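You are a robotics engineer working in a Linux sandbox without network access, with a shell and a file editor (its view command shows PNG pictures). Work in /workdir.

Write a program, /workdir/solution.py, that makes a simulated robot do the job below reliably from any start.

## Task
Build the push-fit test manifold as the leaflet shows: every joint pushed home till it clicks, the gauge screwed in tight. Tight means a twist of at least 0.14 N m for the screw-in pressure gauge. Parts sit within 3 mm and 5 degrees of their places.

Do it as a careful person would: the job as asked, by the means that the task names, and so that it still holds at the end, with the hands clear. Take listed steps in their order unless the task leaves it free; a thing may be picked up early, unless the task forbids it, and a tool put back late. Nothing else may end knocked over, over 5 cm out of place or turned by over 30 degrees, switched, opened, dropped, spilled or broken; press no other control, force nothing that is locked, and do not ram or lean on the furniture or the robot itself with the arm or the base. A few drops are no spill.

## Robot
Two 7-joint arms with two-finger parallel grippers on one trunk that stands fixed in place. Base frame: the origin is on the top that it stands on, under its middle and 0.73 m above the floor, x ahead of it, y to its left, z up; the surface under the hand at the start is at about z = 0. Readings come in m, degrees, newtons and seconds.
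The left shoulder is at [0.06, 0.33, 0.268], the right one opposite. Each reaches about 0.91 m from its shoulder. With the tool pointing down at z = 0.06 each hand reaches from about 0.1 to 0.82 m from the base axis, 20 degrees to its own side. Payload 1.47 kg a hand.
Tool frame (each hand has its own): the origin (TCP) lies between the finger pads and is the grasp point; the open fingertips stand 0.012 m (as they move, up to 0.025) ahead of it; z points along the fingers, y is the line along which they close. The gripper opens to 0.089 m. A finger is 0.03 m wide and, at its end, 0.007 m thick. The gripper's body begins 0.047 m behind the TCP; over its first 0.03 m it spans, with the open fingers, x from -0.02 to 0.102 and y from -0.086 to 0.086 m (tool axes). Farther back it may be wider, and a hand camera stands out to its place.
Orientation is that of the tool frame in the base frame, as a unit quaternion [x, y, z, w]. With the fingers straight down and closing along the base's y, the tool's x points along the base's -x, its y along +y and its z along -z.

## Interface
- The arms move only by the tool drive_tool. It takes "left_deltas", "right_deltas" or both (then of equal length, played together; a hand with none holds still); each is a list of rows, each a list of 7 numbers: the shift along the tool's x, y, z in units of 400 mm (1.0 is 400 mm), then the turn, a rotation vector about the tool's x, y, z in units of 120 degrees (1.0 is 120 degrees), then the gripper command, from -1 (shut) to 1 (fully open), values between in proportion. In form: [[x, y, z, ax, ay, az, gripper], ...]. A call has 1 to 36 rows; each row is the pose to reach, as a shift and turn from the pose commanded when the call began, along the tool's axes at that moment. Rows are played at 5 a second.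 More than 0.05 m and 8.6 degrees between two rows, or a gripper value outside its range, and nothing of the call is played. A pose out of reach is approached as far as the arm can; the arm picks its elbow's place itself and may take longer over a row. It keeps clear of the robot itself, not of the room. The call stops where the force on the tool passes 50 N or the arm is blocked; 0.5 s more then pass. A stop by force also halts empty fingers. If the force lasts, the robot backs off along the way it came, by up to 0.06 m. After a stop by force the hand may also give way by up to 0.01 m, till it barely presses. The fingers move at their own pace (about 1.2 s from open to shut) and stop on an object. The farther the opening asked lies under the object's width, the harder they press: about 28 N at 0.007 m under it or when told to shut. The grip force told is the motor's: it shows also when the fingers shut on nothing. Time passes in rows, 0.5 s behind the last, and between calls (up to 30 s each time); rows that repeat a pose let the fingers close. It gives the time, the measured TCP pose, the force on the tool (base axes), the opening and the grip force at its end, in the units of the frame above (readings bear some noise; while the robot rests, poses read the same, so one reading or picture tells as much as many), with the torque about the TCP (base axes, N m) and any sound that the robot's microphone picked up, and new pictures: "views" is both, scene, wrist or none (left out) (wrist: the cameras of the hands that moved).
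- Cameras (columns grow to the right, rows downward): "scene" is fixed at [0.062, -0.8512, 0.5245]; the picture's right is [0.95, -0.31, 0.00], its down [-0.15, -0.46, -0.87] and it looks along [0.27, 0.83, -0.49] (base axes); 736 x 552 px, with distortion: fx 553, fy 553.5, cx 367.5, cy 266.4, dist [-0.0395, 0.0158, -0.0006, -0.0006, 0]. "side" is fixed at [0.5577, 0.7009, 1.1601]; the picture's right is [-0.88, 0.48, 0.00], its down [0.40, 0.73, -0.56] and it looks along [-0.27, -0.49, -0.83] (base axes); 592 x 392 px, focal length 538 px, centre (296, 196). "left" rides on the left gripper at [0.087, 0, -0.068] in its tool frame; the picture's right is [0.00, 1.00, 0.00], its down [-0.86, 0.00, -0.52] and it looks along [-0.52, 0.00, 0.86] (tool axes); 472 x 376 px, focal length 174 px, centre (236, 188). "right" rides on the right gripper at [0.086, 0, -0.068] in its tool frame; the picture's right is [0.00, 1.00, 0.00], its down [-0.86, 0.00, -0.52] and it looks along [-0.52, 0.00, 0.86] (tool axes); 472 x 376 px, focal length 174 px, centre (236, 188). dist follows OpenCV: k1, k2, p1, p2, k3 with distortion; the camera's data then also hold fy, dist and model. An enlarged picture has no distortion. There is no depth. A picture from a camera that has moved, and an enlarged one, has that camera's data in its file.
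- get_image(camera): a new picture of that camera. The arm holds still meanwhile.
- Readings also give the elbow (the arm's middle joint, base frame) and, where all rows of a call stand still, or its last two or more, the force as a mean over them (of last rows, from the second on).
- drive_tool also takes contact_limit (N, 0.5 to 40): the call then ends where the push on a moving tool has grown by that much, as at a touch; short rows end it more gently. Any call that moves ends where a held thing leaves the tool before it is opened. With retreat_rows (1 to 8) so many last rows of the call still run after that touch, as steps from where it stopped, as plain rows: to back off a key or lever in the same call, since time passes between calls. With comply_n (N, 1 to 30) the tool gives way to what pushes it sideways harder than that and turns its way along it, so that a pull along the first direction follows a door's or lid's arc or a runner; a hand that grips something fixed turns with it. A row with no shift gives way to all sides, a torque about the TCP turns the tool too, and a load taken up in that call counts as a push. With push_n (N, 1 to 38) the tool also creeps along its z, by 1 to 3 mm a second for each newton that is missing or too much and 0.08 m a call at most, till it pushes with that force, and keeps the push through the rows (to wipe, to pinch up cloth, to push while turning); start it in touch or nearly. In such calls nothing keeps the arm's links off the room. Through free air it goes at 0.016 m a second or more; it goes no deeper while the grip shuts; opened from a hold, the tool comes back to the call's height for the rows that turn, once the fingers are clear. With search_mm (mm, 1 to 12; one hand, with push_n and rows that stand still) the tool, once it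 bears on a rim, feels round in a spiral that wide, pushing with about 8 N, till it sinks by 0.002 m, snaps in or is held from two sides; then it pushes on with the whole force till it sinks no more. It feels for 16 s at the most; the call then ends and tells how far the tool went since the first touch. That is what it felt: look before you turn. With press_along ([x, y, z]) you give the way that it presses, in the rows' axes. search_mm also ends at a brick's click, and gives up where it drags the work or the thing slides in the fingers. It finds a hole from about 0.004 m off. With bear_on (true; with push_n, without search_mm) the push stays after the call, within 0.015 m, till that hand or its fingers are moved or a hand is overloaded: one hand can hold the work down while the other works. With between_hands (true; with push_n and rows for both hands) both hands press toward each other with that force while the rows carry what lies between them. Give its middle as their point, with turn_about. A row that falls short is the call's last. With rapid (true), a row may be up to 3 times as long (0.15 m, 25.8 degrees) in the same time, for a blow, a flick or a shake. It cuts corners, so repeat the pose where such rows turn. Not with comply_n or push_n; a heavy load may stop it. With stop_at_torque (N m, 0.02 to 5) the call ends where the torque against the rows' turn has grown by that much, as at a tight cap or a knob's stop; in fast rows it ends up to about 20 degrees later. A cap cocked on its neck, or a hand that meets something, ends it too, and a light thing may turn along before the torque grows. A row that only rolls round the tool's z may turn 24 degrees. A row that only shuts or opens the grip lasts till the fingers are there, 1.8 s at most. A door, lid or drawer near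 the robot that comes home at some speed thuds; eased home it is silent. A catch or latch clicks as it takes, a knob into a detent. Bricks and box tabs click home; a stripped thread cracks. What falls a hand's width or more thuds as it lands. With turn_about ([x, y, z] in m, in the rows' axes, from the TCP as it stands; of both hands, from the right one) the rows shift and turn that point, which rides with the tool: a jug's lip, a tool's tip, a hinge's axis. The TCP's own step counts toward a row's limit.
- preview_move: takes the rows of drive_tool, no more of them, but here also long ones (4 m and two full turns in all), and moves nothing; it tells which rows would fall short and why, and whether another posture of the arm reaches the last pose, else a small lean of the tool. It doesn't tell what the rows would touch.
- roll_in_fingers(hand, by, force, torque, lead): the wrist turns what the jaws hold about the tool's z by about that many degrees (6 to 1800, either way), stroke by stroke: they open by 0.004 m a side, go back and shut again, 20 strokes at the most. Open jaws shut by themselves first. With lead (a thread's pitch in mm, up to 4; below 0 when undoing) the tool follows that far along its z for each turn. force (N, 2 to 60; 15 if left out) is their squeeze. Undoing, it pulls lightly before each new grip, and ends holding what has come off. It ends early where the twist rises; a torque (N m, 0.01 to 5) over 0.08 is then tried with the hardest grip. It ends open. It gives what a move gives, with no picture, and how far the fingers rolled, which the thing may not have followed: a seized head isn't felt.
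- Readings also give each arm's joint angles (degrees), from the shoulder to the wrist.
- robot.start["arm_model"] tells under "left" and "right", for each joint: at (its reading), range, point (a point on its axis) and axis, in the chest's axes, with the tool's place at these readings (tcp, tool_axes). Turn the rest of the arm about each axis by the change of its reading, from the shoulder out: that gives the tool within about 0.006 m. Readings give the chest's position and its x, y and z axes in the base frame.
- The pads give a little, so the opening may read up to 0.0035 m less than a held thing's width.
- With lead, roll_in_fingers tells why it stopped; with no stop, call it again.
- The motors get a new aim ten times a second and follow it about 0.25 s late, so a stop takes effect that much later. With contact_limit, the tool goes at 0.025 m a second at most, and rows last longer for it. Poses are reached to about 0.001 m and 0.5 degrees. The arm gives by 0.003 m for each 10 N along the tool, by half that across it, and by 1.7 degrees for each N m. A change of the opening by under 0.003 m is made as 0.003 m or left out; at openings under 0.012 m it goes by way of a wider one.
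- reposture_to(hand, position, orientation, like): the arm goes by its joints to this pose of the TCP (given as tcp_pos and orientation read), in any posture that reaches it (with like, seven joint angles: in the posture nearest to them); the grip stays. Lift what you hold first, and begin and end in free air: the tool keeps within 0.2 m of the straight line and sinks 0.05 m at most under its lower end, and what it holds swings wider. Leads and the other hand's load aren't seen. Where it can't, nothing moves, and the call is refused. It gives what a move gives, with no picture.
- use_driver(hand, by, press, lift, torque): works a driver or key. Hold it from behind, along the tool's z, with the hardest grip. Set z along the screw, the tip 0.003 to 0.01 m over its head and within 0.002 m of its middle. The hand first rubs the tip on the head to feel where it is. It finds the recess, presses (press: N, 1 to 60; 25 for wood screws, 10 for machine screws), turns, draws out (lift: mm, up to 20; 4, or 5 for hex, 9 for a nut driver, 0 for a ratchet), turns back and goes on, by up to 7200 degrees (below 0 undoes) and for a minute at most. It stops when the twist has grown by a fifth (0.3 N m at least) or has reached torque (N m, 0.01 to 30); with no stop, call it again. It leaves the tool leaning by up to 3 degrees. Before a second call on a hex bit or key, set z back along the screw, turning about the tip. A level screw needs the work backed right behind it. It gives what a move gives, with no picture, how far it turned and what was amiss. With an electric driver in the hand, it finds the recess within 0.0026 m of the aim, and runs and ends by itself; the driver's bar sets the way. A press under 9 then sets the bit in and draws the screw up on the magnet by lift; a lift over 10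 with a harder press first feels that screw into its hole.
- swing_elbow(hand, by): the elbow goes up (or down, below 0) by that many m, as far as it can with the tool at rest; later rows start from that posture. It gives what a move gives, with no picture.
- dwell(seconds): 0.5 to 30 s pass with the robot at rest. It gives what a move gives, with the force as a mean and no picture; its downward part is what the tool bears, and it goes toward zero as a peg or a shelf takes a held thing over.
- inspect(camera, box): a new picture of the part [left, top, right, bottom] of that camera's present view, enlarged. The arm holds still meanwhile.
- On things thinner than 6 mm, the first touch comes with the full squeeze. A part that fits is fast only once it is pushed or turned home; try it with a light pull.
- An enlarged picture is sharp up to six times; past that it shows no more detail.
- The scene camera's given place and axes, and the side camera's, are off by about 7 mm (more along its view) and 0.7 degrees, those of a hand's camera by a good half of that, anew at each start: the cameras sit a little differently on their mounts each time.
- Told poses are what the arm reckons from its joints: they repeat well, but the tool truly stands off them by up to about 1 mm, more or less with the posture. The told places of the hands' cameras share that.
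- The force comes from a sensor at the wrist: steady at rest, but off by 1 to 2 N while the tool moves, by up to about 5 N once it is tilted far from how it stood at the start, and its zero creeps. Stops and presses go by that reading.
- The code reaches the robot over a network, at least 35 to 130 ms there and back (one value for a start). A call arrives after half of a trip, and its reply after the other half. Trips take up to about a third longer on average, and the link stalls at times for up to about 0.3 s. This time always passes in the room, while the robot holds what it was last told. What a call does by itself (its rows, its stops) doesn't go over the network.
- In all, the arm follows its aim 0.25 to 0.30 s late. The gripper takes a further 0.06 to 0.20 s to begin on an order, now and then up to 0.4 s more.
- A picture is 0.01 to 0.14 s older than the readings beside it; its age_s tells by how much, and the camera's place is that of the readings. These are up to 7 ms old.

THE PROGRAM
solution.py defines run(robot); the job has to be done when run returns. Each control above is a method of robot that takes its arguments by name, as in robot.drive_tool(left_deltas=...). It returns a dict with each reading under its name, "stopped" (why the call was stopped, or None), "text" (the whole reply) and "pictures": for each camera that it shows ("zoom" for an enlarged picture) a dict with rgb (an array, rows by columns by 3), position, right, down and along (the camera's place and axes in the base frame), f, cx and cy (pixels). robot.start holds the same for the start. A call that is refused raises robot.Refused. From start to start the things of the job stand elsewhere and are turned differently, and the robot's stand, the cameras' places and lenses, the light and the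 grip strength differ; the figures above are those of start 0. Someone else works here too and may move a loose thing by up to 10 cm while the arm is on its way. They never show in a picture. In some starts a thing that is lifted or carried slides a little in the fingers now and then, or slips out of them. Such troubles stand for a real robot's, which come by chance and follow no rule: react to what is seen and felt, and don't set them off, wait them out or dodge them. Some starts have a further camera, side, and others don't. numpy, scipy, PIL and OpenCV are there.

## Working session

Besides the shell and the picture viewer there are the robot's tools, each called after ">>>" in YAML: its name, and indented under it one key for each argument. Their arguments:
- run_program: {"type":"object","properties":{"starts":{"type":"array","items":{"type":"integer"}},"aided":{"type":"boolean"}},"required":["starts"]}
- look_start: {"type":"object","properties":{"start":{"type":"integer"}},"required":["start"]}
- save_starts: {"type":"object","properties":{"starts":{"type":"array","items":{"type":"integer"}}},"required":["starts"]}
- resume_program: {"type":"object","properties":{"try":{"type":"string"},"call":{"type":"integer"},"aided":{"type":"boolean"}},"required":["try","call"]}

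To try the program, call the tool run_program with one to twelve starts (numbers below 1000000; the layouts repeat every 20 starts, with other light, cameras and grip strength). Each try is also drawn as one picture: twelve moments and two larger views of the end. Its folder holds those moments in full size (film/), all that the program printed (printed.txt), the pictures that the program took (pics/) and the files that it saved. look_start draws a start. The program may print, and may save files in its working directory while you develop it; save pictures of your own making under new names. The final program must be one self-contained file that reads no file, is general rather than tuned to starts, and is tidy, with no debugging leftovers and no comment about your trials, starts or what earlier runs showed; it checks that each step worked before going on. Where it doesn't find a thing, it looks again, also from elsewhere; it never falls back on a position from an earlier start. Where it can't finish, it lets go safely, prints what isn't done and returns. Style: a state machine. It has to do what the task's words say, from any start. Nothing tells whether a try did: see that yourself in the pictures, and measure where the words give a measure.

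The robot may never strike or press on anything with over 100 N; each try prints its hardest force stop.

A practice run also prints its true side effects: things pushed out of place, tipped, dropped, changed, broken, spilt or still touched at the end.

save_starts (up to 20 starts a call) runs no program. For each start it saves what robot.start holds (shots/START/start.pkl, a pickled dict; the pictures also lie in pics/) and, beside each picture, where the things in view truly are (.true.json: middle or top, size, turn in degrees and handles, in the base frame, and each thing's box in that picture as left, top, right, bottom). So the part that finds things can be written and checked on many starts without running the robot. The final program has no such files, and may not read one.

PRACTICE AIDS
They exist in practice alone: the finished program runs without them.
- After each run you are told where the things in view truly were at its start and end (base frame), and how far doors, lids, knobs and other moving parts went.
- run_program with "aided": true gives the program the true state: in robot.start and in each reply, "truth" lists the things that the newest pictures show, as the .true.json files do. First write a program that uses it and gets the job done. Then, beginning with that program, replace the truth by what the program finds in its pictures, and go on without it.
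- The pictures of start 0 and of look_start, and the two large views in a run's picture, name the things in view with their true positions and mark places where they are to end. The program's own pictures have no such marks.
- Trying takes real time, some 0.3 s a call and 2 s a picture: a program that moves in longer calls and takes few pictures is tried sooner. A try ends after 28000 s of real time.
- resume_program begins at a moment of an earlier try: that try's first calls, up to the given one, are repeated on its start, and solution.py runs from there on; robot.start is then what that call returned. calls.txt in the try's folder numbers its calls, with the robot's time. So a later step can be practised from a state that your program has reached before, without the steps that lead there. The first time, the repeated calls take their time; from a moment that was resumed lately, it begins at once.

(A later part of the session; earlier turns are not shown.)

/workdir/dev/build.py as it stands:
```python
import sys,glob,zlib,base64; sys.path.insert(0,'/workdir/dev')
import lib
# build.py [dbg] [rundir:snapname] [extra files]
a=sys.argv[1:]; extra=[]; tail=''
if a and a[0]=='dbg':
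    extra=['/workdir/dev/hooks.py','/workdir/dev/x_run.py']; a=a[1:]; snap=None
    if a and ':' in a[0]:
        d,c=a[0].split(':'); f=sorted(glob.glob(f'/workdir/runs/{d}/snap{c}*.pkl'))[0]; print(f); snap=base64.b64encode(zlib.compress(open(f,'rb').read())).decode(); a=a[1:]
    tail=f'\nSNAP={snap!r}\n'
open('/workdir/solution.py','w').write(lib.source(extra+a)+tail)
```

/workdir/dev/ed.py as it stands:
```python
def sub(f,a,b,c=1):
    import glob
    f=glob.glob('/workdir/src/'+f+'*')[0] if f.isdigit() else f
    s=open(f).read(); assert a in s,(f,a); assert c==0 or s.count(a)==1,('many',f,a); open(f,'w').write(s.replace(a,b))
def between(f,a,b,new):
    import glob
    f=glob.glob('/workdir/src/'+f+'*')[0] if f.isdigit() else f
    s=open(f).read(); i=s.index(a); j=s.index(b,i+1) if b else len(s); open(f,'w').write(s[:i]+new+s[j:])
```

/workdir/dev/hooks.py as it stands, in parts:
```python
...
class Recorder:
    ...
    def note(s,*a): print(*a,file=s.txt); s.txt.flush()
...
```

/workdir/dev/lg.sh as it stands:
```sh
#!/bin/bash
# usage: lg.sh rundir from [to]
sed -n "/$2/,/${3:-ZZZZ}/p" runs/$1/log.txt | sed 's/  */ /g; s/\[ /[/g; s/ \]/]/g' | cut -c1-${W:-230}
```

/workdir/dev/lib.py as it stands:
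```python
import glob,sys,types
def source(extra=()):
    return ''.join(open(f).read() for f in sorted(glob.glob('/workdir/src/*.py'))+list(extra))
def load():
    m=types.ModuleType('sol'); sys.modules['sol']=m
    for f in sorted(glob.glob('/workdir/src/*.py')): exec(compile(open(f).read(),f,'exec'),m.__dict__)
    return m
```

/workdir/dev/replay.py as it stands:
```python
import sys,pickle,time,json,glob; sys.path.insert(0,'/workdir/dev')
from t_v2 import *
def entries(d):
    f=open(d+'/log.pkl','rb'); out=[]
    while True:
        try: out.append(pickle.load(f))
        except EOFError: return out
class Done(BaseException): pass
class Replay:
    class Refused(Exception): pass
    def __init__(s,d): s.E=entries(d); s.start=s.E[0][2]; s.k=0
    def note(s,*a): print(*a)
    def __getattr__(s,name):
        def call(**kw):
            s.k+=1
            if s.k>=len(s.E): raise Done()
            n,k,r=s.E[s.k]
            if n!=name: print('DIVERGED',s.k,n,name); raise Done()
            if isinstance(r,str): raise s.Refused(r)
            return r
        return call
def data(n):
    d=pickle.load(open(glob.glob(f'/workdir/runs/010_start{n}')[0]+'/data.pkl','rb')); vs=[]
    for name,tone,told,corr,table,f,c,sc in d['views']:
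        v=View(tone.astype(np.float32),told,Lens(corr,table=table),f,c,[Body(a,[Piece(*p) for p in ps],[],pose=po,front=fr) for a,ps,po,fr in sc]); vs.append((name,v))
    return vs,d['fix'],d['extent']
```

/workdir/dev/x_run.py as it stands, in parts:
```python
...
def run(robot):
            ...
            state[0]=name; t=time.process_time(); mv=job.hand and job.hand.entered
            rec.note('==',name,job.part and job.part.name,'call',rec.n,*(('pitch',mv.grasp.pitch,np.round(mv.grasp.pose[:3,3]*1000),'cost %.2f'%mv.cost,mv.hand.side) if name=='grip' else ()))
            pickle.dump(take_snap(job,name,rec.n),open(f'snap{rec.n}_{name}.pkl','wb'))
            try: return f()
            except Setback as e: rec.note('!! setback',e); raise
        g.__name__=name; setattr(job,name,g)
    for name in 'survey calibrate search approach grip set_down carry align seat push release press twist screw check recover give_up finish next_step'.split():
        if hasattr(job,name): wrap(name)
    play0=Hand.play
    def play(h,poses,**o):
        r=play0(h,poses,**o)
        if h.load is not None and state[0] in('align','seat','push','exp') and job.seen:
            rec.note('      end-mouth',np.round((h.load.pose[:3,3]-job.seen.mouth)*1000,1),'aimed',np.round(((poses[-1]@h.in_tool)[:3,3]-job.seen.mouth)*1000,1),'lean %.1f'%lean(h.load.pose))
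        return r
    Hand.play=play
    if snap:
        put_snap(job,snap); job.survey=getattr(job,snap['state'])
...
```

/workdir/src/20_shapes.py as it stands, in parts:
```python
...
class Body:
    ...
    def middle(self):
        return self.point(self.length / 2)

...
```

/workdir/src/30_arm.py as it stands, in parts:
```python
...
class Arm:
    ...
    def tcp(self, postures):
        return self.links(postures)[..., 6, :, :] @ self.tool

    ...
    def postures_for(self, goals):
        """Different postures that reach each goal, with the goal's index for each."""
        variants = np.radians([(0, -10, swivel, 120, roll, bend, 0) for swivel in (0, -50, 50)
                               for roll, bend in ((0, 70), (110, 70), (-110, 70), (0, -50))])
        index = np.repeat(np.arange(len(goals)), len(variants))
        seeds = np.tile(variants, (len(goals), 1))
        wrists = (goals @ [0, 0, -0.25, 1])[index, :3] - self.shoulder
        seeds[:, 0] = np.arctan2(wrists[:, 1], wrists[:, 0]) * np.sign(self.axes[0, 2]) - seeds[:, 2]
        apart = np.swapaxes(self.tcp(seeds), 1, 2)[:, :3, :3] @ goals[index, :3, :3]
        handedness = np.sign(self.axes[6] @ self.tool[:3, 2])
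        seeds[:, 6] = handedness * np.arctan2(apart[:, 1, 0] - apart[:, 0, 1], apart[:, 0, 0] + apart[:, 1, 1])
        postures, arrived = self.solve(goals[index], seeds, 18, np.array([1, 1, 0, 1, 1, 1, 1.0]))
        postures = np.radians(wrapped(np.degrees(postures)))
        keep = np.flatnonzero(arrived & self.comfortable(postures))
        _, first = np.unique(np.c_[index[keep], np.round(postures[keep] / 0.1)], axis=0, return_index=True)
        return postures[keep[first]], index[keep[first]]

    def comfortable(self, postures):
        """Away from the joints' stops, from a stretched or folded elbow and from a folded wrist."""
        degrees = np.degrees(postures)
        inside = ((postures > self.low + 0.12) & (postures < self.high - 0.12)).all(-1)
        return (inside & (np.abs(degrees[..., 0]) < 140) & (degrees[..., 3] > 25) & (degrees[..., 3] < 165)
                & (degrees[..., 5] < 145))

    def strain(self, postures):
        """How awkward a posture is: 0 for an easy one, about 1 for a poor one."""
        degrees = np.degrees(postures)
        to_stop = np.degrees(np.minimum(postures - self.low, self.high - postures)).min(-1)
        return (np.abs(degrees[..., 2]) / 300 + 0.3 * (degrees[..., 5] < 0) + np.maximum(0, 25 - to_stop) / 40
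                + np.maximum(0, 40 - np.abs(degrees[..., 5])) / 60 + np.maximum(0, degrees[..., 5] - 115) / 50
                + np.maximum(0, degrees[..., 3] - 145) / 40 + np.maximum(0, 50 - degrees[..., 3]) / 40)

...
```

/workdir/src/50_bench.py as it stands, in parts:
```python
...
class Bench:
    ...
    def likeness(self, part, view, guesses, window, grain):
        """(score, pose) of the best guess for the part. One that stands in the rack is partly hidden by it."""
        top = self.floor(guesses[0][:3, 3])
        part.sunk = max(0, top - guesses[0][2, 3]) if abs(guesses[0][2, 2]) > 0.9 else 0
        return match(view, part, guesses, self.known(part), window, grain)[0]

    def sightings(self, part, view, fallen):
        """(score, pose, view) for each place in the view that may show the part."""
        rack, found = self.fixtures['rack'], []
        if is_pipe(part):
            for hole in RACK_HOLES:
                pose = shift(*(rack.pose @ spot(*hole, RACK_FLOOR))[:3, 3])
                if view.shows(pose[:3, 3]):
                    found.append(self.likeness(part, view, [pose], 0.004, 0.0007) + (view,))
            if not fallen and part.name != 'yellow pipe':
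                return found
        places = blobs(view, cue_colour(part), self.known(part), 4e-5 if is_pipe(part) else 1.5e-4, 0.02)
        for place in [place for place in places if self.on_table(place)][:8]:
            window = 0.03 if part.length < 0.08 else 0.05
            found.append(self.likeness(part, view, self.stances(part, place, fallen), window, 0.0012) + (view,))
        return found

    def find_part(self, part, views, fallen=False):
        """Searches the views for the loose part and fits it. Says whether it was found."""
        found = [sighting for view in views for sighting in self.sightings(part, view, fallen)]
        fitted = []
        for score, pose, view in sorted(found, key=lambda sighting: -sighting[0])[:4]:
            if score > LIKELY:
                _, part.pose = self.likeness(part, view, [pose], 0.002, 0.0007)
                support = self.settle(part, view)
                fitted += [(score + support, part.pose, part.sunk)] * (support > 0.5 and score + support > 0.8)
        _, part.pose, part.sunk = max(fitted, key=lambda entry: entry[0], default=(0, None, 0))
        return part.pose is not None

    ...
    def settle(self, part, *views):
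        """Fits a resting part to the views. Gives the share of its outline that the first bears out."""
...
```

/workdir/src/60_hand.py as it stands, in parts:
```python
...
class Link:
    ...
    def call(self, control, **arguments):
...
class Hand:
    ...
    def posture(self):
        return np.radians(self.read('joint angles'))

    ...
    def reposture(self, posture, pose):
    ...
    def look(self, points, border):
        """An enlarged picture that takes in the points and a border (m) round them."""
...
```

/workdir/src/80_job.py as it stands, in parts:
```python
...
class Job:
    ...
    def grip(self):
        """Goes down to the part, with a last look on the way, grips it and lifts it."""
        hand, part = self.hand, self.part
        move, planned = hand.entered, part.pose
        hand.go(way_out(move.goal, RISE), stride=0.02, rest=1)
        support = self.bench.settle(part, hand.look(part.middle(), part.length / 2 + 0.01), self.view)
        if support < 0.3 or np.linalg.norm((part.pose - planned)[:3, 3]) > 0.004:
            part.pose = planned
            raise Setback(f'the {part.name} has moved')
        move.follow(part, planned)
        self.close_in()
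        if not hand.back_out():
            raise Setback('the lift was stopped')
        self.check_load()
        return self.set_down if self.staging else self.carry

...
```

```bash
cd /workdir && python dev/t25.py runs/023_start6* | tail -22; python dev/t26.py 023_start64 236 250; python dev/t26.py 023_start67 166 171; cat dev/x_keep.py; tail -5 /tmp/t11_a.txt
```

```text
   23_start64 94 left 27 17 50 67
own
   23_start64 153 right 200 0 26 -43
   23_start64 152 right 200 0 29 -43
   23_start64 148 left 169 15 34 53
   23_start62 56 right 173 30 39 48
   23_start64 58 left 200 0 48 53
   23_start61 1 right 200 0 50 39
   23_start61 3 left 200 0 50 3
   23_start61 15 left 200 0 50 3
refused
   23_start67 168 right 200 0 50 -43
   23_start64 167 right 162 12 50 -43
   23_start64 168 right 186 1 50 -43
   23_start64 172 right 99 12 50 -43
   23_start64 186 right 183 1 50 -43
   23_start64 190 right 94 1 50 -43
   23_start64 243 left 35 17 50 42
   23_start64 240 left 27 17 50 42
   23_start64 245 left 34 17 50 43
   23_start64 246 left 38 17 50 43
[np.float64(0.464771321205332), np.float64(0.9421094690361205)]
239 REF dev 112 sink 0 other 29 leaf 101 own 50 toolz [-0.77 -0.89 -0.96 -0.97] dq [-67. -24.  -5.  -3. -39.  14.  99.]
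240 REF dev 60 sink 0 other 27 leaf 83 own 50 toolz [-0.77 -0.81 -0.85 -0.86] dq [-40.  -1. -16.  -9. -23.  15.  42.]
241 ok  dev 19 sink 0 other 29 leaf 107 own 50 toolz [-0.77 -0.82 -0.86 -0.9 ] dq [-25. -19.  -2.  -9.  -5.  12.  55.]
242 REF dev 53 sink 0 other 35 leaf 221 own 50 toolz [-0.9  -0.96 -0.98 -0.97] dq [-42.  -5.  -4.   6. -34.   3.  44.]
243 REF dev 53 sink 0 other 35 leaf 221 own 50 toolz [-0.9  -0.96 -0.98 -0.97] dq [-42.  -5.  -4.   6. -34.   3.  44.]
244 ok  dev 22 sink 0 other 49 leaf 223 own 50 toolz [-0.9  -0.94 -0.97 -0.99] dq [-28.  -8.  -4.   7. -19.  -3.  29.]
245 REF dev 7 sink 0 other 34 leaf 300 own 50 toolz [-0.99 -0.99 -0.98 -0.97] dq [-14.   3.  -0.  -2. -15.   6.  15.]
246 REF dev 1 sink 0 other 38 leaf 300 own 50 toolz [-0.99 -0.98 -0.97 -0.97] dq [-9.  5. -1. -8.  2.  9.  3.]
247 ok  dev 9 sink 0 other 36 leaf 180 own 50 toolz [-0.71 -0.78 -0.86 -0.92] dq [-14. -19. -12. -14.  21.   3. 136.]
248 ok  dev 143 sink 0 other 192 leaf 164 own 50 toolz [-0.92 -0.92 -0.94 -0.97] dq [-74. -39. -33.  29.   2.  -3.  23.]
167 ok  dev 47 sink 0 other 300 leaf 194 own 50 toolz [-0.93 -0.9  -0.8  -0.67] dq [ 10. -23.  11. -16.  28.   6.  45.]
168 REF dev 71 sink 0 other 300 leaf 30 own 50 toolz [-0.67 -0.67 -0.51 -0.27] dq [ 40.  22.  -7.  26.   9.  29. 125.]
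169 ok  dev 33 sink 0 other 300 leaf 50 own 50 toolz [-0.67 -0.72 -0.72 -0.67] dq [18.  9.  8. 15.  0. 15. 82.]
170 ok  dev 7 sink 0 other 300 leaf 51 own 50 toolz [-0.67 -0.54 -0.4  -0.27] dq [ 26.  12. -20.  11.   8.  13.  43.]

def experiment(job,rec):
    import re
    R,L=job.hands; out=[]
    job.rest(L); job.rest(R)
    C=np.array([0.06,-0.33,0]); q0=R.rest.copy(); rec.note('rest',np.degrees(q0),R.arm.axes[:2],R.arm.points[:4])
    def probe(h,az,z,pitch):
        d=turn('z',az)[:3,0]
        poses=[tool_pose(C+d*r+UP*z,az,pitch)@shift(z=-fingertip(0)) for r in np.arange(0.19,0.05,-0.004)][:35]
        back=inverse(h.aim); rows=[[*((back@p)[:3,3]/.4).tolist(),*(rotation_vector(back@p)/120).tolist(),-1] for p in poses]
        t=rec.robot.preview_move(**{h.side+'_deltas':rows})['text']
        m=re.search(r'\(row (\d+): (.*?);',t)
        return (int(190-4*(int(m[1])-2)),m[2][-4:]) if m else None
    for dj in (0,-45,-90):
        q=q0.copy(); q[0]+=np.radians(dj); p=R.arm.tcp(q)
        try: R.reposture(q,p)
        except Setback as e: rec.note('no',dj); continue
        rec.note('J',np.round(np.degrees(R.posture)),'tcp bearing',bearing(R.pose[:3,3]-C))
        for az in (45,70):
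            d=turn('z',az)[:3,0]; g=tool_pose(C+d*.2+UP*.33,az,70)
            try: job.travel(job.planner.reach(L,g[None],[0],0,0.0,margin=0.0)[0])
            except (NoWay,IndexError) as e: rec.note('skip',az); continue
            rec.note('CASE',dj,az,[(z,probe(L,az,z/1000,70)) for z in range(100,480,35)])
15 red l0 1.1 | blu l15 1.1 | gre r30 1.3 | gau r-90 3.0 FAIL no way to get a hand there | gau r0 0.8 | rel r-45 1.3 | shu r-60 2.0 FAIL no way to get a hand there | yel l-75 1.1 FLIP | sto l-30 1.5 23
16 red r15 1.2 | blu r0 0.5 | gre r15 1.2 | gau x l-90 1.9 b1 | gau l0 0.6 | rel STAGE l-90 0.4 l-45 1.6 b1 | shu r-45 1.7 err-75 t1 | yel l60 1.7 | sto l-15 1.1 29
17 red l0 1.1 | blu l15 1.1 | gre r30 1.3 | gau l-60 0.9 | gau l0 0.5 | rel l-45 0.6 | shu l-75 2.4 err-150 t1 | yel l-75 1.0 FLIP | sto r0 0.8 28
18 red r0 1.3 | blu r0 0.8 | gre r-30 1.5 | gau r-45 1.1 b1 | gau STAGE l15 0.3 l0 0.3 | rel r-45 1.7 | shu l-75 1.8 err-105 t1 | yel r-45 0.9 | sto l15 1.3 34
19 red l0 1.0 | blu l-15 1.0 | gre r-15 1.0 | gau r-45 0.7 | gau r0 0.7 | rel r75 1.3 | shu r-45 2.4 err-45 t1 | yel STAGE lNone 1.1 l-75 0.9 FLIP | sto l0 0.6 23
```

View /workdir/runs/023_start64/film.png

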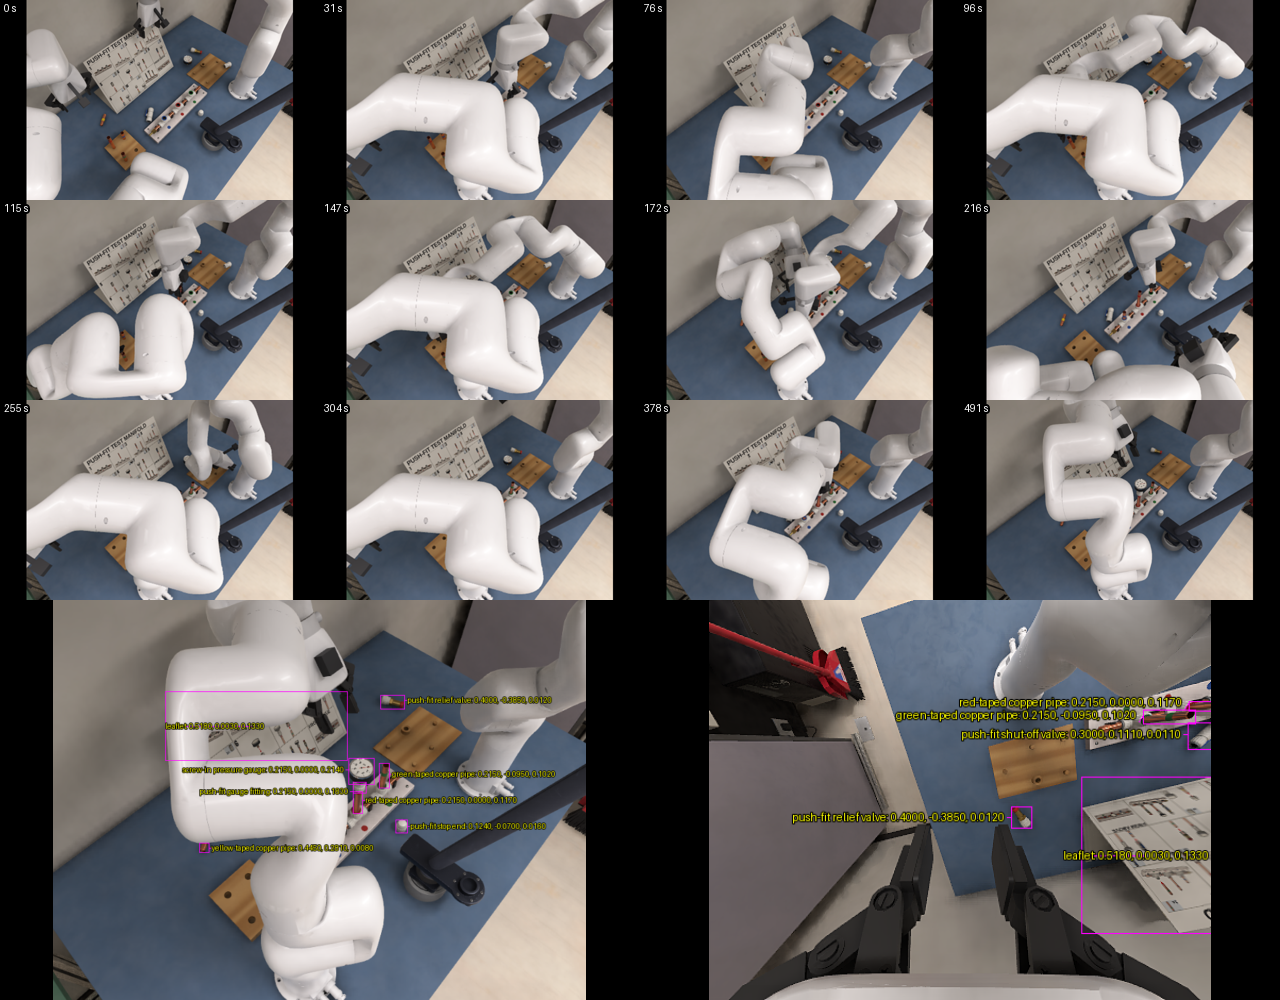

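```bash
cd /workdir && sed -n 160,170p runs/023_start64/calls.txt | cut -c1-150; ls runs/023_start64/snap17*; cat > dev/x_ref.py <<'E'

def experiment(job,rec):
    h=job.hands[0]; q0=h.posture.copy(); p0=h.pose
    def go(q,like=True):
        p=h.arm.tcp(q); kw=dict(like=np.degrees(q).tolist()) if like else {}
        try: r=job.link.call('reposture_to',hand='right',position=p[:3,3].tolist(),orientation=Rotation.from_matrix(p[:3,:3]).as_quat().tolist(),**kw)
        except NoWay: return 'REF'
        got=np.round(np.degrees(h.posture))
        try: h.reposture(q0,p0)
        except NoWay: return 'ok, no way back',got
        return 'ok',got,np.round(np.degrees(h.posture))
    A=np.radians([51,-24,7,143,105,9,-39]); B=np.radians([39,-13,-1,131,40,84,55]); C=np.radians([45,-14,13,102,89,32,45])
    for name,Q in (('A',A),('C',C),('B',B)):
        for s in (1,.75,.5,.25):
            r=go(q0+s*(Q-q0)); rec.note('CASE',name,s,r)
            if r!='REF': break
    rec.note('CASE A nolike',go(A,False))
    for j,d in ((4,-30),(4,-60),(5,45),(6,-60),(6,60),(3,15),(1,-25)):
        q=q0.copy(); q[j]+=np.radians(d); q[1]-=.15*(j!=1); rec.note('CASE j',j+1,d,go(q))
E
python dev/build.py dbg 023_start64:176 dev/x_ref.py
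```

```text
160 256.2 s drive_tool
161 258.0 s drive_tool
162 259.4 s drive_tool
163 259.4 s inspect
164 261.8 s reposture_to
165 264.7 s drive_tool
166 264.8 s inspect
167 268.0 s inspect
168 273.4 s reposture_to
169 275.4 s reposture_to
170 277.7 s reposture_to
runs/023_start64/snap176_recover.pkl
runs/023_start64/snap178_carry.pkl
/workdir/runs/023_start64/snap176_recover.pkl
```

>>> resume_program:
  try: "023_start64"
  call: 164

```text
start 64: the program ran to its end; ended at 298 s after 29 calls; force stops 0; side effects: push adapter is still touched; picture: runs/024_start64/film.png
truly, at the start (base frame, m): red-taped copper pipe middle [0.295, 0.335, 0.07], turned -90.0 degrees; blue-taped copper pipe middle [0.295, 0.275, 0.043], turned -90.0 degrees; green-taped copper pipe middle [0.215, 0.335, 0.055], turned -90.0 degrees; push-fit gauge fitting middle [0.2, -0.415, 0.018], turned 69.0 degrees; screw-in pressure gauge middle [0.38, -0.278, 0.022], turned -77.0 degrees; push-fit relief valve middle [0.4, -0.385, 0.012], turned -72.0 degrees; push-fit shut-off valve middle [0.3, 0.111, 0.011], turned 35.0 degrees; yellow-taped copper pipe middle [0.445, 0.281, 0.008], turned -149.0 degrees; push-fit stop end middle [0.124, -0.07, 0.016], turned 111.0 degrees; leaflet middle [0.518, 0.003, 0.133], turned -90.0 degrees
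truly, at the end (base frame, m): red-taped copper pipe middle [0.215, 0.0, 0.117], turned -31.0 degrees; blue-taped copper pipe middle [0.215, 0.095, 0.09], turned -44.0 degrees; green-taped copper pipe middle [0.215, -0.095, 0.102], turned -13.0 degrees; push-fit gauge fitting middle [0.431, 0.028, 0.281], turned -105.0 degrees; screw-in pressure gauge middle [0.38, -0.278, 0.022], turned -77.0 degrees; push-fit relief valve middle [0.4, -0.385, 0.012], turned -72.0 degrees; push-fit shut-off valve middle [0.3, 0.111, 0.011], turned 35.0 degrees; yellow-taped copper pipe middle [0.445, 0.281, 0.008], turned -149.0 degrees; push-fit stop end middle [0.124, -0.07, 0.016], turned 111.0 degrees; leaflet middle [0.518, 0.003, 0.133], turned -90.0 degrees
clock 298.4 cpu 1
```

```bash
cd /workdir && grep CASE runs/024_start64/log.txt | sed 's/  */ /g; s/array//g' | cut -c1-200
```

```text
CASE A 1 REF
CASE A 0.75 REF
CASE A 0.5 ('ok', ([ 45., -14., 12., 133., 117., -7., -20.]), ([ 42., -3., 16., 123., 128., -24., 1.]))
CASE C 1 REF
CASE C 0.75 REF
CASE C 0.5 REF
CASE C 0.25 ('ok', ([ 39., -6., 18., 117., 121., -10., 9.]), ([ 43., -4., 15., 123., 129., -24., -1.]))
CASE B 1 REF
CASE B 0.75 REF
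CASE B 0.5 REF
CASE B 0.25 ('ok', ([ 42., -6., 11., 124., 108., 3., 12.]), ([ 44., -3., 14., 123., 128., -24., 0.]))
CASE A nolike ('ok', ([ 71., -24., -10., 141., 110., 2., -48.]), ([ 48., -4., 10., 123., 126., -24., 2.]))
CASE j 5 -30 ('ok', ([ 45., -12., 13., 122., 100., -24., -2.]), ([ 48., -4., 10., 123., 127., -24., 1.]))
CASE j 5 -60 ('ok', ([ 40., -12., 17., 122., 70., -24., -2.]), ([ 40., -3., 18., 122., 129., -24., -1.]))
CASE j 6 45 REF
CASE j 7 -60 ('ok', ([ 44., -12., 14., 123., 126., -24., -58.]), ([ 40., -4., 18., 123., 127., -24., 1.]))
CASE j 7 60 ('ok', ([ 42., -12., 16., 123., 128., -24., 60.]), ([ 43., -3., 15., 123., 128., -24., -0.]))
CASE j 4 15 ('ok', ([ 42., -12., 15., 138., 128., -24., 1.]), ([ 43., -3., 15., 123., 127., -24., 2.]))
CASE j 2 -25 ('ok', ([ 44., -28., 14., 123., 126., -24., 2.]), ([ 45., -4., 13., 123., 127., -24., 1.]))
```

```bash
cd /workdir && python - <<'E'
import sys; sys.path.insert(0,'dev')
from ed import *
sub('50','''    def sightings(self''','''    def resemblance(self, part, view):
        """The match score of the part just where it is believed to be."""
        return self.likeness(part, view, [part.pose], 0.001, 0.0007)[0]

    def sightings(self''')
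sub('50','''            support = self.settle(part, view)
            score = self.likeness(part, view, [part.pose], 0.001, 0.0007)[0]
''','''            support, score = self.settle(part, view), self.resemblance(part, view)
''')
sub('80','''        support = self.bench.settle(part, hand.look(part.middle(), part.length / 2 + 0.01), self.view)
        if support < 0.3 or np''','''        view = hand.look(part.middle(), part.length / 2 + 0.01)
        rating = self.bench.settle(part, view, self.view) + self.bench.resemblance(part, view)
        if rating < 0.1 or np''')
sub('dev/x_run.py','''    play0=Hand.play''','''    res0=Bench.resemblance
    def res(b,p,v):
        r=res0(b,p,v); rec.note('   resemblance %.2f'%r,state[0]); return r
    Bench.resemblance=res
    play0=Hand.play''')
sub('30','''for roll, bend in ((0, 70), (110, 70), (-110, 70), (0, -50))])''','''for roll, bend in ((0, 70), (110, 70), (-110, 70))])''')
sub('30','''& (degrees[..., 5] < 145))''','''& (degrees[..., 5] > 12) & (degrees[..., 5] < 145))''')
sub('30','''np.abs(degrees[..., 2]) / 300 + 0.3 * (degrees[..., 5] < 0) + np''','''np.abs(degrees[..., 2]) / 300 + np''')
sub('30','''40 - np.abs(degrees[..., 5])''','''40 - degrees[..., 5]''')
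sub('30','''from a stretched or folded elbow and from a folded wrist''','''and neither elbow nor wrist stretched or folded''')
E
python dev/build.py dbg; (nohup python dev/t11.py $(seq 0 19) > /tmp/t11_b.txt 2>&1 &)
```

```text
(no output)
```

>>> run_program:
  starts: [61,62,64,67,69,72]

```text
start 61: the program ran to its end; ended at 895 s after 493 calls; force stops 0; side effects: none; picture: runs/025_start61/film.png
truly, at the start (base frame, m): red-taped copper pipe middle [0.395, 0.335, 0.07], turned -90.0 degrees; blue-taped copper pipe middle [0.395, 0.275, 0.043], turned -90.0 degrees; green-taped copper pipe middle [0.315, 0.335, 0.055], turned -90.0 degrees; push-fit gauge fitting middle [0.387, -0.06, 0.013], turned 164.0 degrees; screw-in pressure gauge middle [0.375, 0.019, 0.022], turned -140.0 degrees; push-fit relief valve middle [0.222, -0.113, 0.012], turned -163.0 degrees; push-fit shut-off valve middle [0.239, -0.395, 0.011], turned -160.0 degrees; yellow-taped copper pipe middle [0.428, 0.401, 0.008], turned 100.0 degrees; push-fit stop end middle [0.439, -0.145, 0.016], turned -35.0 degrees; leaflet middle [0.624, 0.0, 0.133], turned -90.0 degrees
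truly, at the end (base frame, m): red-taped copper pipe middle [0.315, 0.0, 0.117], turned 169.0 degrees; blue-taped copper pipe middle [0.315, 0.095, 0.09], turned -61.0 degrees; green-taped copper pipe middle [0.315, -0.095, 0.102], turned 138.0 degrees; push-fit gauge fitting middle [0.315, 0.0, 0.183], turned -45.0 degrees; screw-in pressure gauge middle [0.315, 0.0, 0.214], turned -143.0 degrees; push-fit relief valve middle [0.315, -0.095, 0.166], turned 33.0 degrees; push-fit shut-off valve middle [0.31, 0.095, 0.144], turned -91.0 degrees; yellow-taped copper pipe middle [0.316, 0.094, 0.191], turned 47.0 degrees; push-fit stop end middle [0.316, 0.094, 0.216], turned -34.0 degrees
grip: the lift was stopped
carry: no way to get a hand there
The manifold is built.
clock 894.7 cpu 139

start 62: the program ran to its end; ended at 1287 s after 831 calls; force stops 0; side effects: none; picture: runs/025_start62/film.png
truly, at the start (base frame, m): red-taped copper pipe middle [0.345, 0.335, 0.07], turned -90.0 degrees; blue-taped copper pipe middle [0.345, 0.275, 0.043], turned -90.0 degrees; green-taped copper pipe middle [0.265, 0.335, 0.055], turned -90.0 degrees; push-fit gauge fitting middle [0.353, -0.096, 0.013], turned 163.0 degrees; screw-in pressure gauge middle [0.369, -0.359, 0.027], turned 166.0 degrees; push-fit relief valve middle [0.425, -0.417, 0.012], turned 54.0 degrees; push-fit shut-off valve middle [0.376, 0.026, 0.011], turned -177.0 degrees; yellow-taped copper pipe middle [0.183, 0.168, 0.008], turned 142.0 degrees; push-fit stop end middle [0.174, -0.248, 0.016], turned -56.0 degrees; leaflet middle [0.57, 0.015, 0.133], turned -89.0 degrees
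truly, at the end (base frame, m): red-taped copper pipe middle [0.265, 0.0, 0.117], turned 121.0 degrees; blue-taped copper pipe middle [0.265, 0.095, 0.09], turned -155.0 degrees; green-taped copper pipe middle [0.265, -0.095, 0.102], turned -32.0 degrees; push-fit gauge fitting middle [0.265, 0.0, 0.183], turned 59.0 degrees; screw-in pressure gauge middle [0.265, 0.0, 0.214], turned 178.0 degrees; push-fit relief valve middle [0.265, -0.095, 0.167], turned -158.0 degrees; push-fit shut-off valve middle [0.26, 0.094, 0.144], turned -91.0 degrees; yellow-taped copper pipe middle [0.265, 0.093, 0.191], turned -17.0 degrees; push-fit stop end middle [0.174, -0.248, 0.016], turned -56.0 degrees
grip: the lift was stopped
grip: the right hand was stopped short: stopped in row 10 (right hand): the force on the tool changed by as much as was asked; the commanded pose now lies on the row's line, as far along as the tool got
grip: the right hand was stopped short: stopped in row 10 (right hand): the force on the tool changed by as much as was asked; the commanded pose now lies on the row's line, as far along as the tool got
check: the red pipe is not in its joint
grip: the lift was stopped
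press: the yellow pipe did not click
press: the yellow pipe did not click
press: the yellow pipe did not click
press: the yellow pipe did not click
press: the yellow pipe did not click
press: the yellow pipe did not click
press: the yellow pipe did not click
press: the yellow pipe did not click
press: the yellow pipe did not click
press: the yellow pipe did not click
press: the yellow pipe did not click
press: the yellow pipe did not click
press: the yellow pipe did not click
Not done: yellow pipe, stop end
clock 1287.3 cpu 151

start 64: the program ran to its end; ended at 715 s after 417 calls; force stops 0; side effects: none; picture: runs/025_start64/film.png
truly, at the start (base frame, m): red-taped copper pipe middle [0.295, 0.335, 0.07], turned -90.0 degrees; blue-taped copper pipe middle [0.295, 0.275, 0.043], turned -90.0 degrees; green-taped copper pipe middle [0.215, 0.335, 0.055], turned -90.0 degrees; push-fit gauge fitting middle [0.2, -0.415, 0.018], turned 69.0 degrees; screw-in pressure gauge middle [0.38, -0.278, 0.022], turned -77.0 degrees; push-fit relief valve middle [0.4, -0.385, 0.012], turned -72.0 degrees; push-fit shut-off valve middle [0.3, 0.111, 0.011], turned 35.0 degrees; yellow-taped copper pipe middle [0.445, 0.281, 0.008], turned -149.0 degrees; push-fit stop end middle [0.124, -0.07, 0.016], turned 111.0 degrees; leaflet middle [0.518, 0.003, 0.133], turned -90.0 degrees
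truly, at the end (base frame, m): red-taped copper pipe middle [0.215, 0.0, 0.117], turned -29.0 degrees; blue-taped copper pipe middle [0.215, 0.095, 0.09], turned -106.0 degrees; green-taped copper pipe middle [0.215, -0.095, 0.102], turned -14.0 degrees; push-fit gauge fitting middle [0.215, 0.0, 0.183], turned -31.0 degrees; screw-in pressure gauge middle [0.215, 0.0, 0.214], turned 6.0 degrees; push-fit relief valve middle [0.215, -0.095, 0.166], turned -67.0 degrees; push-fit shut-off valve middle [0.21, 0.095, 0.144], turned -91.0 degrees; yellow-taped copper pipe middle [0.215, 0.094, 0.191], turned 0.0 degrees; push-fit stop end middle [0.215, 0.094, 0.216], turned 160.0 degrees
The manifold is built.
clock 715.5 cpu 103

start 67: the program ran to its end; ended at 833 s after 496 calls; force stops 0; side effects: none; picture: runs/025_start67/film.png
truly, at the start (base frame, m): red-taped copper pipe middle [0.345, 0.285, 0.07], turned -90.0 degrees; blue-taped copper pipe middle [0.345, 0.225, 0.043], turned -90.0 degrees; green-taped copper pipe middle [0.265, 0.285, 0.055], turned -90.0 degrees; push-fit gauge fitting middle [0.411, -0.532, 0.013], turned -95.0 degrees; screw-in pressure gauge middle [0.467, -0.315, 0.022], turned 73.0 degrees; push-fit relief valve middle [0.377, -0.203, 0.012], turned -166.0 degrees; push-fit shut-off valve middle [0.213, -0.277, 0.015], turned 90.0 degrees; yellow-taped copper pipe middle [0.365, -0.079, 0.008], turned -32.0 degrees; push-fit stop end middle [0.188, -0.376, 0.016], turned -48.0 degrees; leaflet middle [0.578, -0.001, 0.133], turned -91.0 degrees
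truly, at the end (base frame, m): red-taped copper pipe middle [0.265, -0.05, 0.117], turned -73.0 degrees; blue-taped copper pipe middle [0.265, 0.045, 0.09], turned -124.0 degrees; green-taped copper pipe middle [0.265, -0.145, 0.102], turned -32.0 degrees; push-fit gauge fitting middle [0.265, -0.05, 0.183], turned -45.0 degrees; screw-in pressure gauge middle [0.265, -0.05, 0.214], turned 93.0 degrees; push-fit relief valve middle [0.265, -0.145, 0.166], turned 21.0 degrees; push-fit shut-off valve middle [0.26, 0.045, 0.144], turned -91.0 degrees; yellow-taped copper pipe middle [0.48, -0.539, 0.008], turned -61.0 degrees; push-fit stop end middle [0.188, -0.376, 0.016], turned -48.0 degrees
grip: the right hand was stopped short: stopped in row 10 (right hand): the force on the tool changed by as much as was asked; the commanded pose now lies on the row's line, as far along as the tool got
approach: the yellow pipe is no longer where it was
grip: the left hand was stopped short: stopped in row 10 (left hand): the force on the tool changed by as much as was asked; the commanded pose now lies on the row's line, as far along as the tool got
carry: no way to get a hand there
carry: no way to get a hand there
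carry: no way to get a hand there
carry: no way to get a hand there
carry: no way to get a hand there
carry: no way to get a hand there
carry: no way to get a hand there
carry: no way to get a hand there
carry: no way to get a hand there
carry: no way to get a hand there
carry: no way to get a hand there
Not done: yellow pipe, stop end
clock 833.2 cpu 117

start 69: the program ran to its end; ended at 1073 s after 633 calls; force stops 0; side effects: none; picture: runs/025_start69/film.png
truly, at the start (base frame, m): red-taped copper pipe middle [0.395, 0.335, 0.07], turned -90.0 degrees; blue-taped copper pipe middle [0.395, 0.275, 0.043], turned -90.0 degrees; green-taped copper pipe middle [0.315, 0.335, 0.055], turned -90.0 degrees; push-fit gauge fitting middle [0.154, -0.234, 0.013], turned -41.0 degrees; screw-in pressure gauge middle [0.167, -0.343, 0.022], turned 169.0 degrees; push-fit relief valve middle [0.457, -0.266, 0.015], turned 12.0 degrees; push-fit shut-off valve middle [0.482, -0.198, 0.011], turned -40.0 degrees; yellow-taped copper pipe middle [0.435, 0.41, 0.008], turned 119.0 degrees; push-fit stop end middle [0.157, -0.064, 0.016], turned 12.0 degrees; leaflet middle [0.583, 0.094, 0.133], turned -85.0 degrees
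truly, at the end (base frame, m): red-taped copper pipe middle [0.315, 0.0, 0.117], turned -145.0 degrees; blue-taped copper pipe middle [0.315, 0.095, 0.09], turned -35.0 degrees; green-taped copper pipe middle [0.315, -0.095, 0.102], turned -46.0 degrees; push-fit gauge fitting middle [0.315, 0.0, 0.183], turned 44.0 degrees; screw-in pressure gauge middle [0.315, 0.0, 0.214], turned 75.0 degrees; push-fit relief valve middle [0.315, -0.095, 0.166], turned 72.0 degrees; push-fit shut-off valve middle [0.42, 0.106, 0.017], turned -83.0 degrees; yellow-taped copper pipe middle [0.435, 0.41, 0.008], turned 119.0 degrees; push-fit stop end middle [0.157, -0.064, 0.016], turned 12.0 degrees
grip: the relief valve has moved
approach: the relief valve is no longer where it was
seat: the shut-off valve does not go in
check: the shut-off valve is not in its joint
approach: the shut-off valve is no longer where it was
approach: the shut-off valve is no longer where it was
approach: the shut-off valve is no longer where it was
approach: the shut-off valve is no longer where it was
approach: the shut-off valve is no longer where it was
approach: the shut-off valve is no longer where it was
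approach: the shut-off valve is no longer where it was
approach: the shut-off valve is no longer where it was
approach: the shut-off valve is no longer where it was
approach: the shut-off valve is no longer where it was
approach: the shut-off valve is no longer where it was
Not done: shut-off valve, yellow pipe, stop end
clock 1072.9 cpu 178

start 72: the program ran to its end; ended at 759 s after 430 calls; force stops 0; side effects: none; picture: runs/025_start72/film.png
truly, at the start (base frame, m): red-taped copper pipe middle [0.295, 0.435, 0.07], turned -90.0 degrees; blue-taped copper pipe middle [0.295, 0.375, 0.043], turned -90.0 degrees; green-taped copper pipe middle [0.215, 0.435, 0.055], turned -90.0 degrees; push-fit gauge fitting middle [0.156, -0.094, 0.013], turned -92.0 degrees; screw-in pressure gauge middle [0.036, -0.186, 0.022], turned -167.0 degrees; push-fit relief valve middle [0.331, -0.297, 0.018], turned 131.0 degrees; push-fit shut-off valve middle [0.214, -0.195, 0.019], turned 114.0 degrees; yellow-taped copper pipe middle [0.275, 0.166, 0.008], turned -13.0 degrees; push-fit stop end middle [0.192, -0.269, 0.021], turned 43.0 degrees; leaflet middle [0.524, 0.1, 0.133], turned -90.0 degrees
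truly, at the end (base frame, m): red-taped copper pipe middle [0.215, 0.1, 0.117], turned -93.0 degrees; blue-taped copper pipe middle [0.215, 0.195, 0.09], turned -48.0 degrees; green-taped copper pipe middle [0.215, 0.005, 0.102], turned -48.0 degrees; push-fit gauge fitting middle [0.215, 0.1, 0.183], turned 45.0 degrees; screw-in pressure gauge middle [0.215, 0.1, 0.214], turned -130.0 degrees; push-fit relief valve middle [0.215, 0.005, 0.166], turned -75.0 degrees; push-fit shut-off valve middle [0.209, 0.195, 0.144], turned -91.0 degrees; yellow-taped copper pipe middle [0.275, 0.166, 0.008], turned -13.0 degrees; push-fit stop end middle [0.192, -0.269, 0.021], turned 43.0 degrees
grip: the red pipe has moved
grip: the red pipe has moved
grip: the red pipe has moved
grip: the red pipe has moved
twist: the right hand was stopped short: stopped in row 10 (right hand): the force on the tool changed by as much as was asked; the commanded pose now lies on the row's line, as far along as the tool got
approach: no way to take the yellow pipe
approach: no way to take the yellow pipe
approach: no way to take the yellow pipe
approach: no way to take the yellow pipe
approach: no way to take the yellow pipe
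approach: no way to take the yellow pipe
approach: no way to take the yellow pipe
approach: no way to take the yellow pipe
approach: no way to take the yellow pipe
approach: no way to take the yellow pipe
approach: no way to take the yellow pipe
approach: no way to take the yellow pipe
approach: no way to take the yellow pipe
Not done: yellow pipe, stop end
clock 758.5 cpu 140
```

```bash
cd /workdir; grep -c . /tmp/t11_b.txt; grep "FAIL" /tmp/t11_b.txt | cut -c1-250; grep -h "resemblance.*grip" runs/025*/log.txt | awk '{print $2}' | sort -n | tr '\n' ' '; W=190 dev/lg.sh 025_start62 '== align yellow' '== recover' | head -70
```

```text
20
0 red r15 1.3 | blu r-15 0.9 | gre r15 1.0 | gau l-75 1.1 | gau l0 0.4 | rel r-45 1.4 | shu r-45 1.7 err-60 t1 | yel l-75 1.3 | sto x FAIL NONE 20
1 red l0 1.0 | blu r0 0.6 | gre r-15 1.0 | gau l-90 1.2 | gau r0 0.9 | rel l90 2.0 FAIL no way to get a hand there | shu x x STAGE r-120 1.1 r-45 2.2 b2 err-60 t1 | yel l-45 1.3 | sto l0 0.5 57
3 red r15 1.2 | blu r0 0.5 | gre r15 1.2 | gau l-45 2.5 | gau l0 0.4 | rel x x FAIL NONE | shu STAGE r-120 1.1 r-45 1.8 err-60 t1 | yel l60 2.0 | sto r-15 1.0 42
6 red r15 1.2 | blu r0 0.5 | gre r15 1.2 | gau r-75 2.0 | gau l0 0.4 | rel l-45 1.0 | shu r-45 2.0 err-45 t1 | yel x x FAIL NONE | sto FAIL NONE 41
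10 red l0 1.1 | blu l-15 1.1 b2 | gre r30 1.3 | gau r-45 0.8 | gau l0 0.7 | rel l-45 0.8 | shu r-60 2.1 FAIL no way to get a hand there | yel l60 2.1 | sto l0 0.7 34
11 red r15 1.2 | blu r0 0.5 | gre r-15 1.2 b1 | gau l-60 0.8 | gau l0 0.4 | rel x FAIL NONE | shu l-75 2.6 err-105 t1 | yel l-45 1.5 | sto x x x x x FAIL NONE 41
15 red l0 1.1 | blu l15 1.1 | gre r30 1.3 | gau STAGE l-120 1.1 l-45 0.6 | gau r0 0.6 | rel l75 2.2 FAIL no way to get a hand there | shu r-60 2.1 err90 t1 | yel l-75 1.1 FLIP | sto l-30 1.5 45
-0.89 -0.23 -0.21 -0.21 -0.20 -0.20 -0.10 -0.08 0.00 0.03 0.07 0.11 0.12 0.18 0.19 0.20 0.27 0.27 0.31 0.33 0.34 0.34 0.34 0.34 0.35 0.36 0.36 0.38 0.40 0.40 0.41 0.41 0.41 0.41 0.42 0.43 0.44 0.44 0.44 0.45 0.46 0.46 0.47 0.47 0.49 0.49 0.49 0.51 0.51 0.51 0.51 0.53 0.54 0.54 0.54 0.55 0.55 0.56 0.58 0.58 0.59 0.60 0.62 0.63 0.63 0.63 0.64 0.64 0.65 0.66 == align yellow pipe call 485
 in_tool [33.2 -0.5 42.] [-0.899 0.007 -0.439]
 fit 123 yellow pipe support 0.64 moved [4. -0.9 -0.9] [-1.1 -3.9 0.4] at [268.7 94.2 193.7] lean 4.2
 fit 123 shut-off valve support 0.75 moved [0.4 -0.3 -0.] [0. 0. 0.] at [264.9 94.4 107.] lean 0.0
 in_tool [33.2 -0.5 42.] [-0.899 0.007 -0.439]
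 fit 123 yellow pipe support 0.72 moved [4. -0.9 -0.9] [-1.1 -3.9 0.4] at [268.7 94.2 193.7] lean 4.2
 fit 123 shut-off valve support 0.67 moved [0.4 -0.3 -0.] [0. 0. 0.] at [264.9 94.4 107.] lean 0.0
488 drive r 2 t 854.5 [287.5 87.6 237.5] F [1. -0.4 1.7] T [-0.04 -0.2 -0.02] w 0.0152 27.6 
 end-mouth [0.2 -0.4 8.3] aimed [0. 0. 8.] lean 0.2
 in_tool [33.1 -0.4 42.3] [-0.897 0.008 -0.442]
 fit 124 yellow pipe support 0.64 moved [-0.4 0. -0.] [0.1 0.2 -0.2] at [264.8 94. 189.2] lean 0.3
 fit 124 shut-off valve support 0.69 moved [0.3 -0.5 0.1] [0. 0. 0.] at [264.8 94.3 107.1] lean 0.0
 in_tool [33.1 -0.4 42.3] [-0.897 0.008 -0.442]
 fit 124 yellow pipe support 0.69 moved [-0.4 0. -0.] [0.1 0.2 -0.2] at [264.8 94. 189.2] lean 0.3
 fit 124 shut-off valve support 0.69 moved [0.3 -0.5 0.1] [0. 0. 0.] at [264.8 94.3 107.1] lean 0.0
== seat yellow pipe call 490
491 drive r 2 t 856.4 [287.3 87.8 232.5] F [0.9 -0.6 1.7] T [-0.04 -0.19 -0.04] w 0.0152 27.7 
 end-mouth [0.2 -0. 2.9] aimed [0. 0. 3.] lean 0.3
492 drive r 13 {'contact_limit': 9} t 859.7 [287.1 88.1 220.2] F [0.8 -0.4 1.7] T [-0.03 -0.19 -0.02] w 0.0149 27.3 
 end-mouth [-0.1 0.3 -9.3] aimed [0. 0. -9.] lean 0.1
== push yellow pipe call 492
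493 drive r 6 {'contact_limit': 15} t 861.6 [287. 88.2 209.6] F [0.8 -0.5 1.6] T [-0.03 -0.18 -0.02] w 0.0149 27.6 
 end-mouth [-0.2 0.4 -19.9] aimed [0. 0. -20.] lean 0.1
494 drive r 1 t 862.5 [287.1 88.2 208.6] F [1.2 -0.7 4.2] T [0. -0.08 -0.03] w 0.0149 27.8 
 end-mouth [-0.2 0.5 -20.8] aimed [-0. 0. -22.] lean 0.2
495 drive r 1 t 863.4 [287.3 88. 208.5] F [1.2 -0.6 8.] T [0. -0.02 -0.03] w 0.0149 27.1 
 end-mouth [0. 0.4 -20.9] aimed [0. 0. -24.] lean 0.3
496 drive r 1 t 864.2 [287.7 88.7 208.2] F [1. -0.9 12.1] T [-0.01 0.08 -0.01] w 0.0149 27.8 
 end-mouth [0.3 1.1 -21.2] aimed [0.1 0. -26.] lean 0.3
497 drive r 1 t 865.1 [288. 89. 208.] F [0.9 -1.2 15.6] T [0.02 0.18 -0.02] w 0.0149 27.8 
 end-mouth [0.5 1.6 -21.3] aimed [0.1 -0. -28.] lean 0.6
498 drive r 1 t 866.0 [287.9 89.3 208.2] F [1.4 -1.4 18.] T [0.01 0.17 -0.01] w 0.0149 28.1 
 end-mouth [0.4 2. -21.1] aimed [0.1 -0.1 -30.] lean 0.7
499 drive r 1 t 866.9 [288. 89.1 207.3] F [0.8 -0.9 21.2] T [0.04 0.3 0.01] w 0.0149 28.0 
 end-mouth [0.3 1.9 -21.9] aimed [0.2 -0.3 -32.] lean 0.9
500 drive r 1 t 867.8 [287.8 89.3 205.1] F [1.1 -1. 21.6] T [0.05 0.32 -0.01] w 0.0149 27.7 
 end-mouth [0.1 2.2 -24.1] aimed [0.2 -0.3 -34.] lean 1.0
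501 drive r 2 t 868.9 [288. 89.5 205.1] F [0.8 -0.5 2.] T [-0.04 -0.15 0.] w 0.0149 28.3 
 end-mouth [0.2 2.1 -24.1] aimed [0.1 2.2 -24.1] lean 0.8
== release yellow pipe call 501
502 drive r 1 t 869.9 [288. 89.4 205.1] F [1.1 -0.3 1.8] T [-0.04 -0.17 -0.01] w 0.0267 0.1 
503 drive r 4 t 871.4 [331.1 76.6 226.6] F [0.9 -0.4 1.5] T [-0.03 -0.16 -0.03] w 0.0267 0.1 
== check yellow pipe call 503
504 repos l 0 t 875.0 [220. 520.3 430.1] F [0.1 -0.4 0.8] T [0.06 0. -0.01] w 0.0384 0.1 [-44 -29 1 109 -7 112 150] 
505 drive l 1 t 875.9 [220. 519.8 429.8] F [0.1 0.2 1.] T [-0.02 -0.01 0.01] w 0.0384 0.0 
506 repos r 0 t 877.2 [335.7 95.1 324.1] F [0.6 -0.4 1.6] T [0.05 -0.09 -0.05] w 0.0267 0.0 [44 28 0 67 26 111 48] 
507 drive r 1 t 878.5 [335.7 95. 324.] F [0.6 -0.5 1.4] T [0.06 -0.07 -0.06] w 0.0397 0.1 
 fit 125 yellow pipe support 0.78 moved [0.9 0.1 0.] [-0.1 -0.8 -0.] at [266.6 94.8 161.] lean 0.8
 fit 125 shut-off valve support 0.77 moved [0. 0. 0.] [0. 0. 0.] at [264.6 94.7 107.] lean 0.0
== press yellow pipe call 508
509 drive r 1 t 880.7 [335.7 95. 324.] F [0.7 -0.4 1.4] T [0.05 -0.06 -0.05] w 0.0 22.6 
510 repos r 0 t 882.3 [265. 94.5 305.1] F [0.5 -0.1 1.2] T [0.01 0.02 -0.02] w 0.0 22.3 [62 -2 3 106 0 76 79] 
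511 drive r 1 t 883.2 [264.7 94.6 304.9] F [0.2 -0.5 0.8] T [0.07 0.01 -0.01] w 0.0 22.7 
512 drive r 4 t 884.7 [264.4 94.6 265.3] F [0.4 -0.2 1.] T [0.04 0.03 -0.01] w 0.0 22.5 
513 drive r 13 {'contact_limit': 5} t 888.0 [264.5 95.2 245.2] F [0.3 -0.3 2.] T [0.03 0.03 -0.01] w 0.0 23.0 stopped in row 13 (right hand): the force on the tool changed by as much as was 
514 drive r 1 t 888.9 [264.5 95.3 245.2] F [0. -0.7 4.7] T [0.02 0.05 -0.02] w 0.0 22.7 
515 drive r 1 t 889.8 [264.7 95.1 245.1] F [-0.5 -0.6 7.5] T [0.01 0.05 -0.01] w 0.0 22.8 
516 drive r 1 t 890.7 [264.9 95.4 245.1] F [-0.7 -0.8 10.5] T [0. 0.06 0.] w 0.0 22.7 
517 drive r 1 t 891.6 [264.8 96. 245.2] F [-0.1 -1. 12.9] T [-0.03 0.02 0.] w 0.0 22.4 
518 drive r 1 t 892.5 [265.1 96.2 245.2] F [-0.8 -1.1 15.7] T [-0.06 0.03 -0.02] w 0.0 22.7 
519 drive r 1 t 893.4 [265.4 97. 245.1] F [-0.9 -1.4 18.6] T [-0.06 0.05 -0.01] w 0.0 22.7 
520 drive r 1 t 894.2 [265.4 97.3 245.1] F [-0.7 -1.4 21.1] T [-0.08 0.04 -0.01] w 0.0 22.8 
521 drive r 1 t 895.1 [265.5 97.5 245.] F [-0.9 -1.1 23.5] T [-0.06 0.06 -0.02] w 0.0 22.7 
522 drive r 1 t 896.0 [265.5 97.9 244.7] F [-0.5 -1.5 26.2] T [-0.08 0.02 0.] w 0.0 22.4 
523 drive r 1 t 896.9 [265.7 98.3 244.7] F [-0.6 -1.4 28.9] T [-0.06 0.06 -0.02] w 0.0 22.5 
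524 drive r 1 t 897.8 [265.7 98.4 244.7] F [-1. -2. 32.] T [-0.11 0.08 -0.01] w 0.0 22.6 
525 drive r 1 t 898.7 [265.7 98.8 244.7] F [-1. -2.4 33.1] T [-0.09 0.09 0.] w 0.0 22.6 
526 drive r 1 t 899.5 [265.7 99. 244.7] F [-0.9 -2.3 37.2] T [-0.12 0.07 0.01] w 0.0 22.1 
527 drive r 1 t 900.4 [265.7 99.2 244.7] F [-1.3 -2.1 39.6] T [-0.12 0.07 -0.01] w 0.0 22.6 
528 drive r 6 t 902.3 [266.5 98.4 245.5] F [-0.5 -1. 3.6] T [0.05 0.04 0.] w 0.0 22.7 
```

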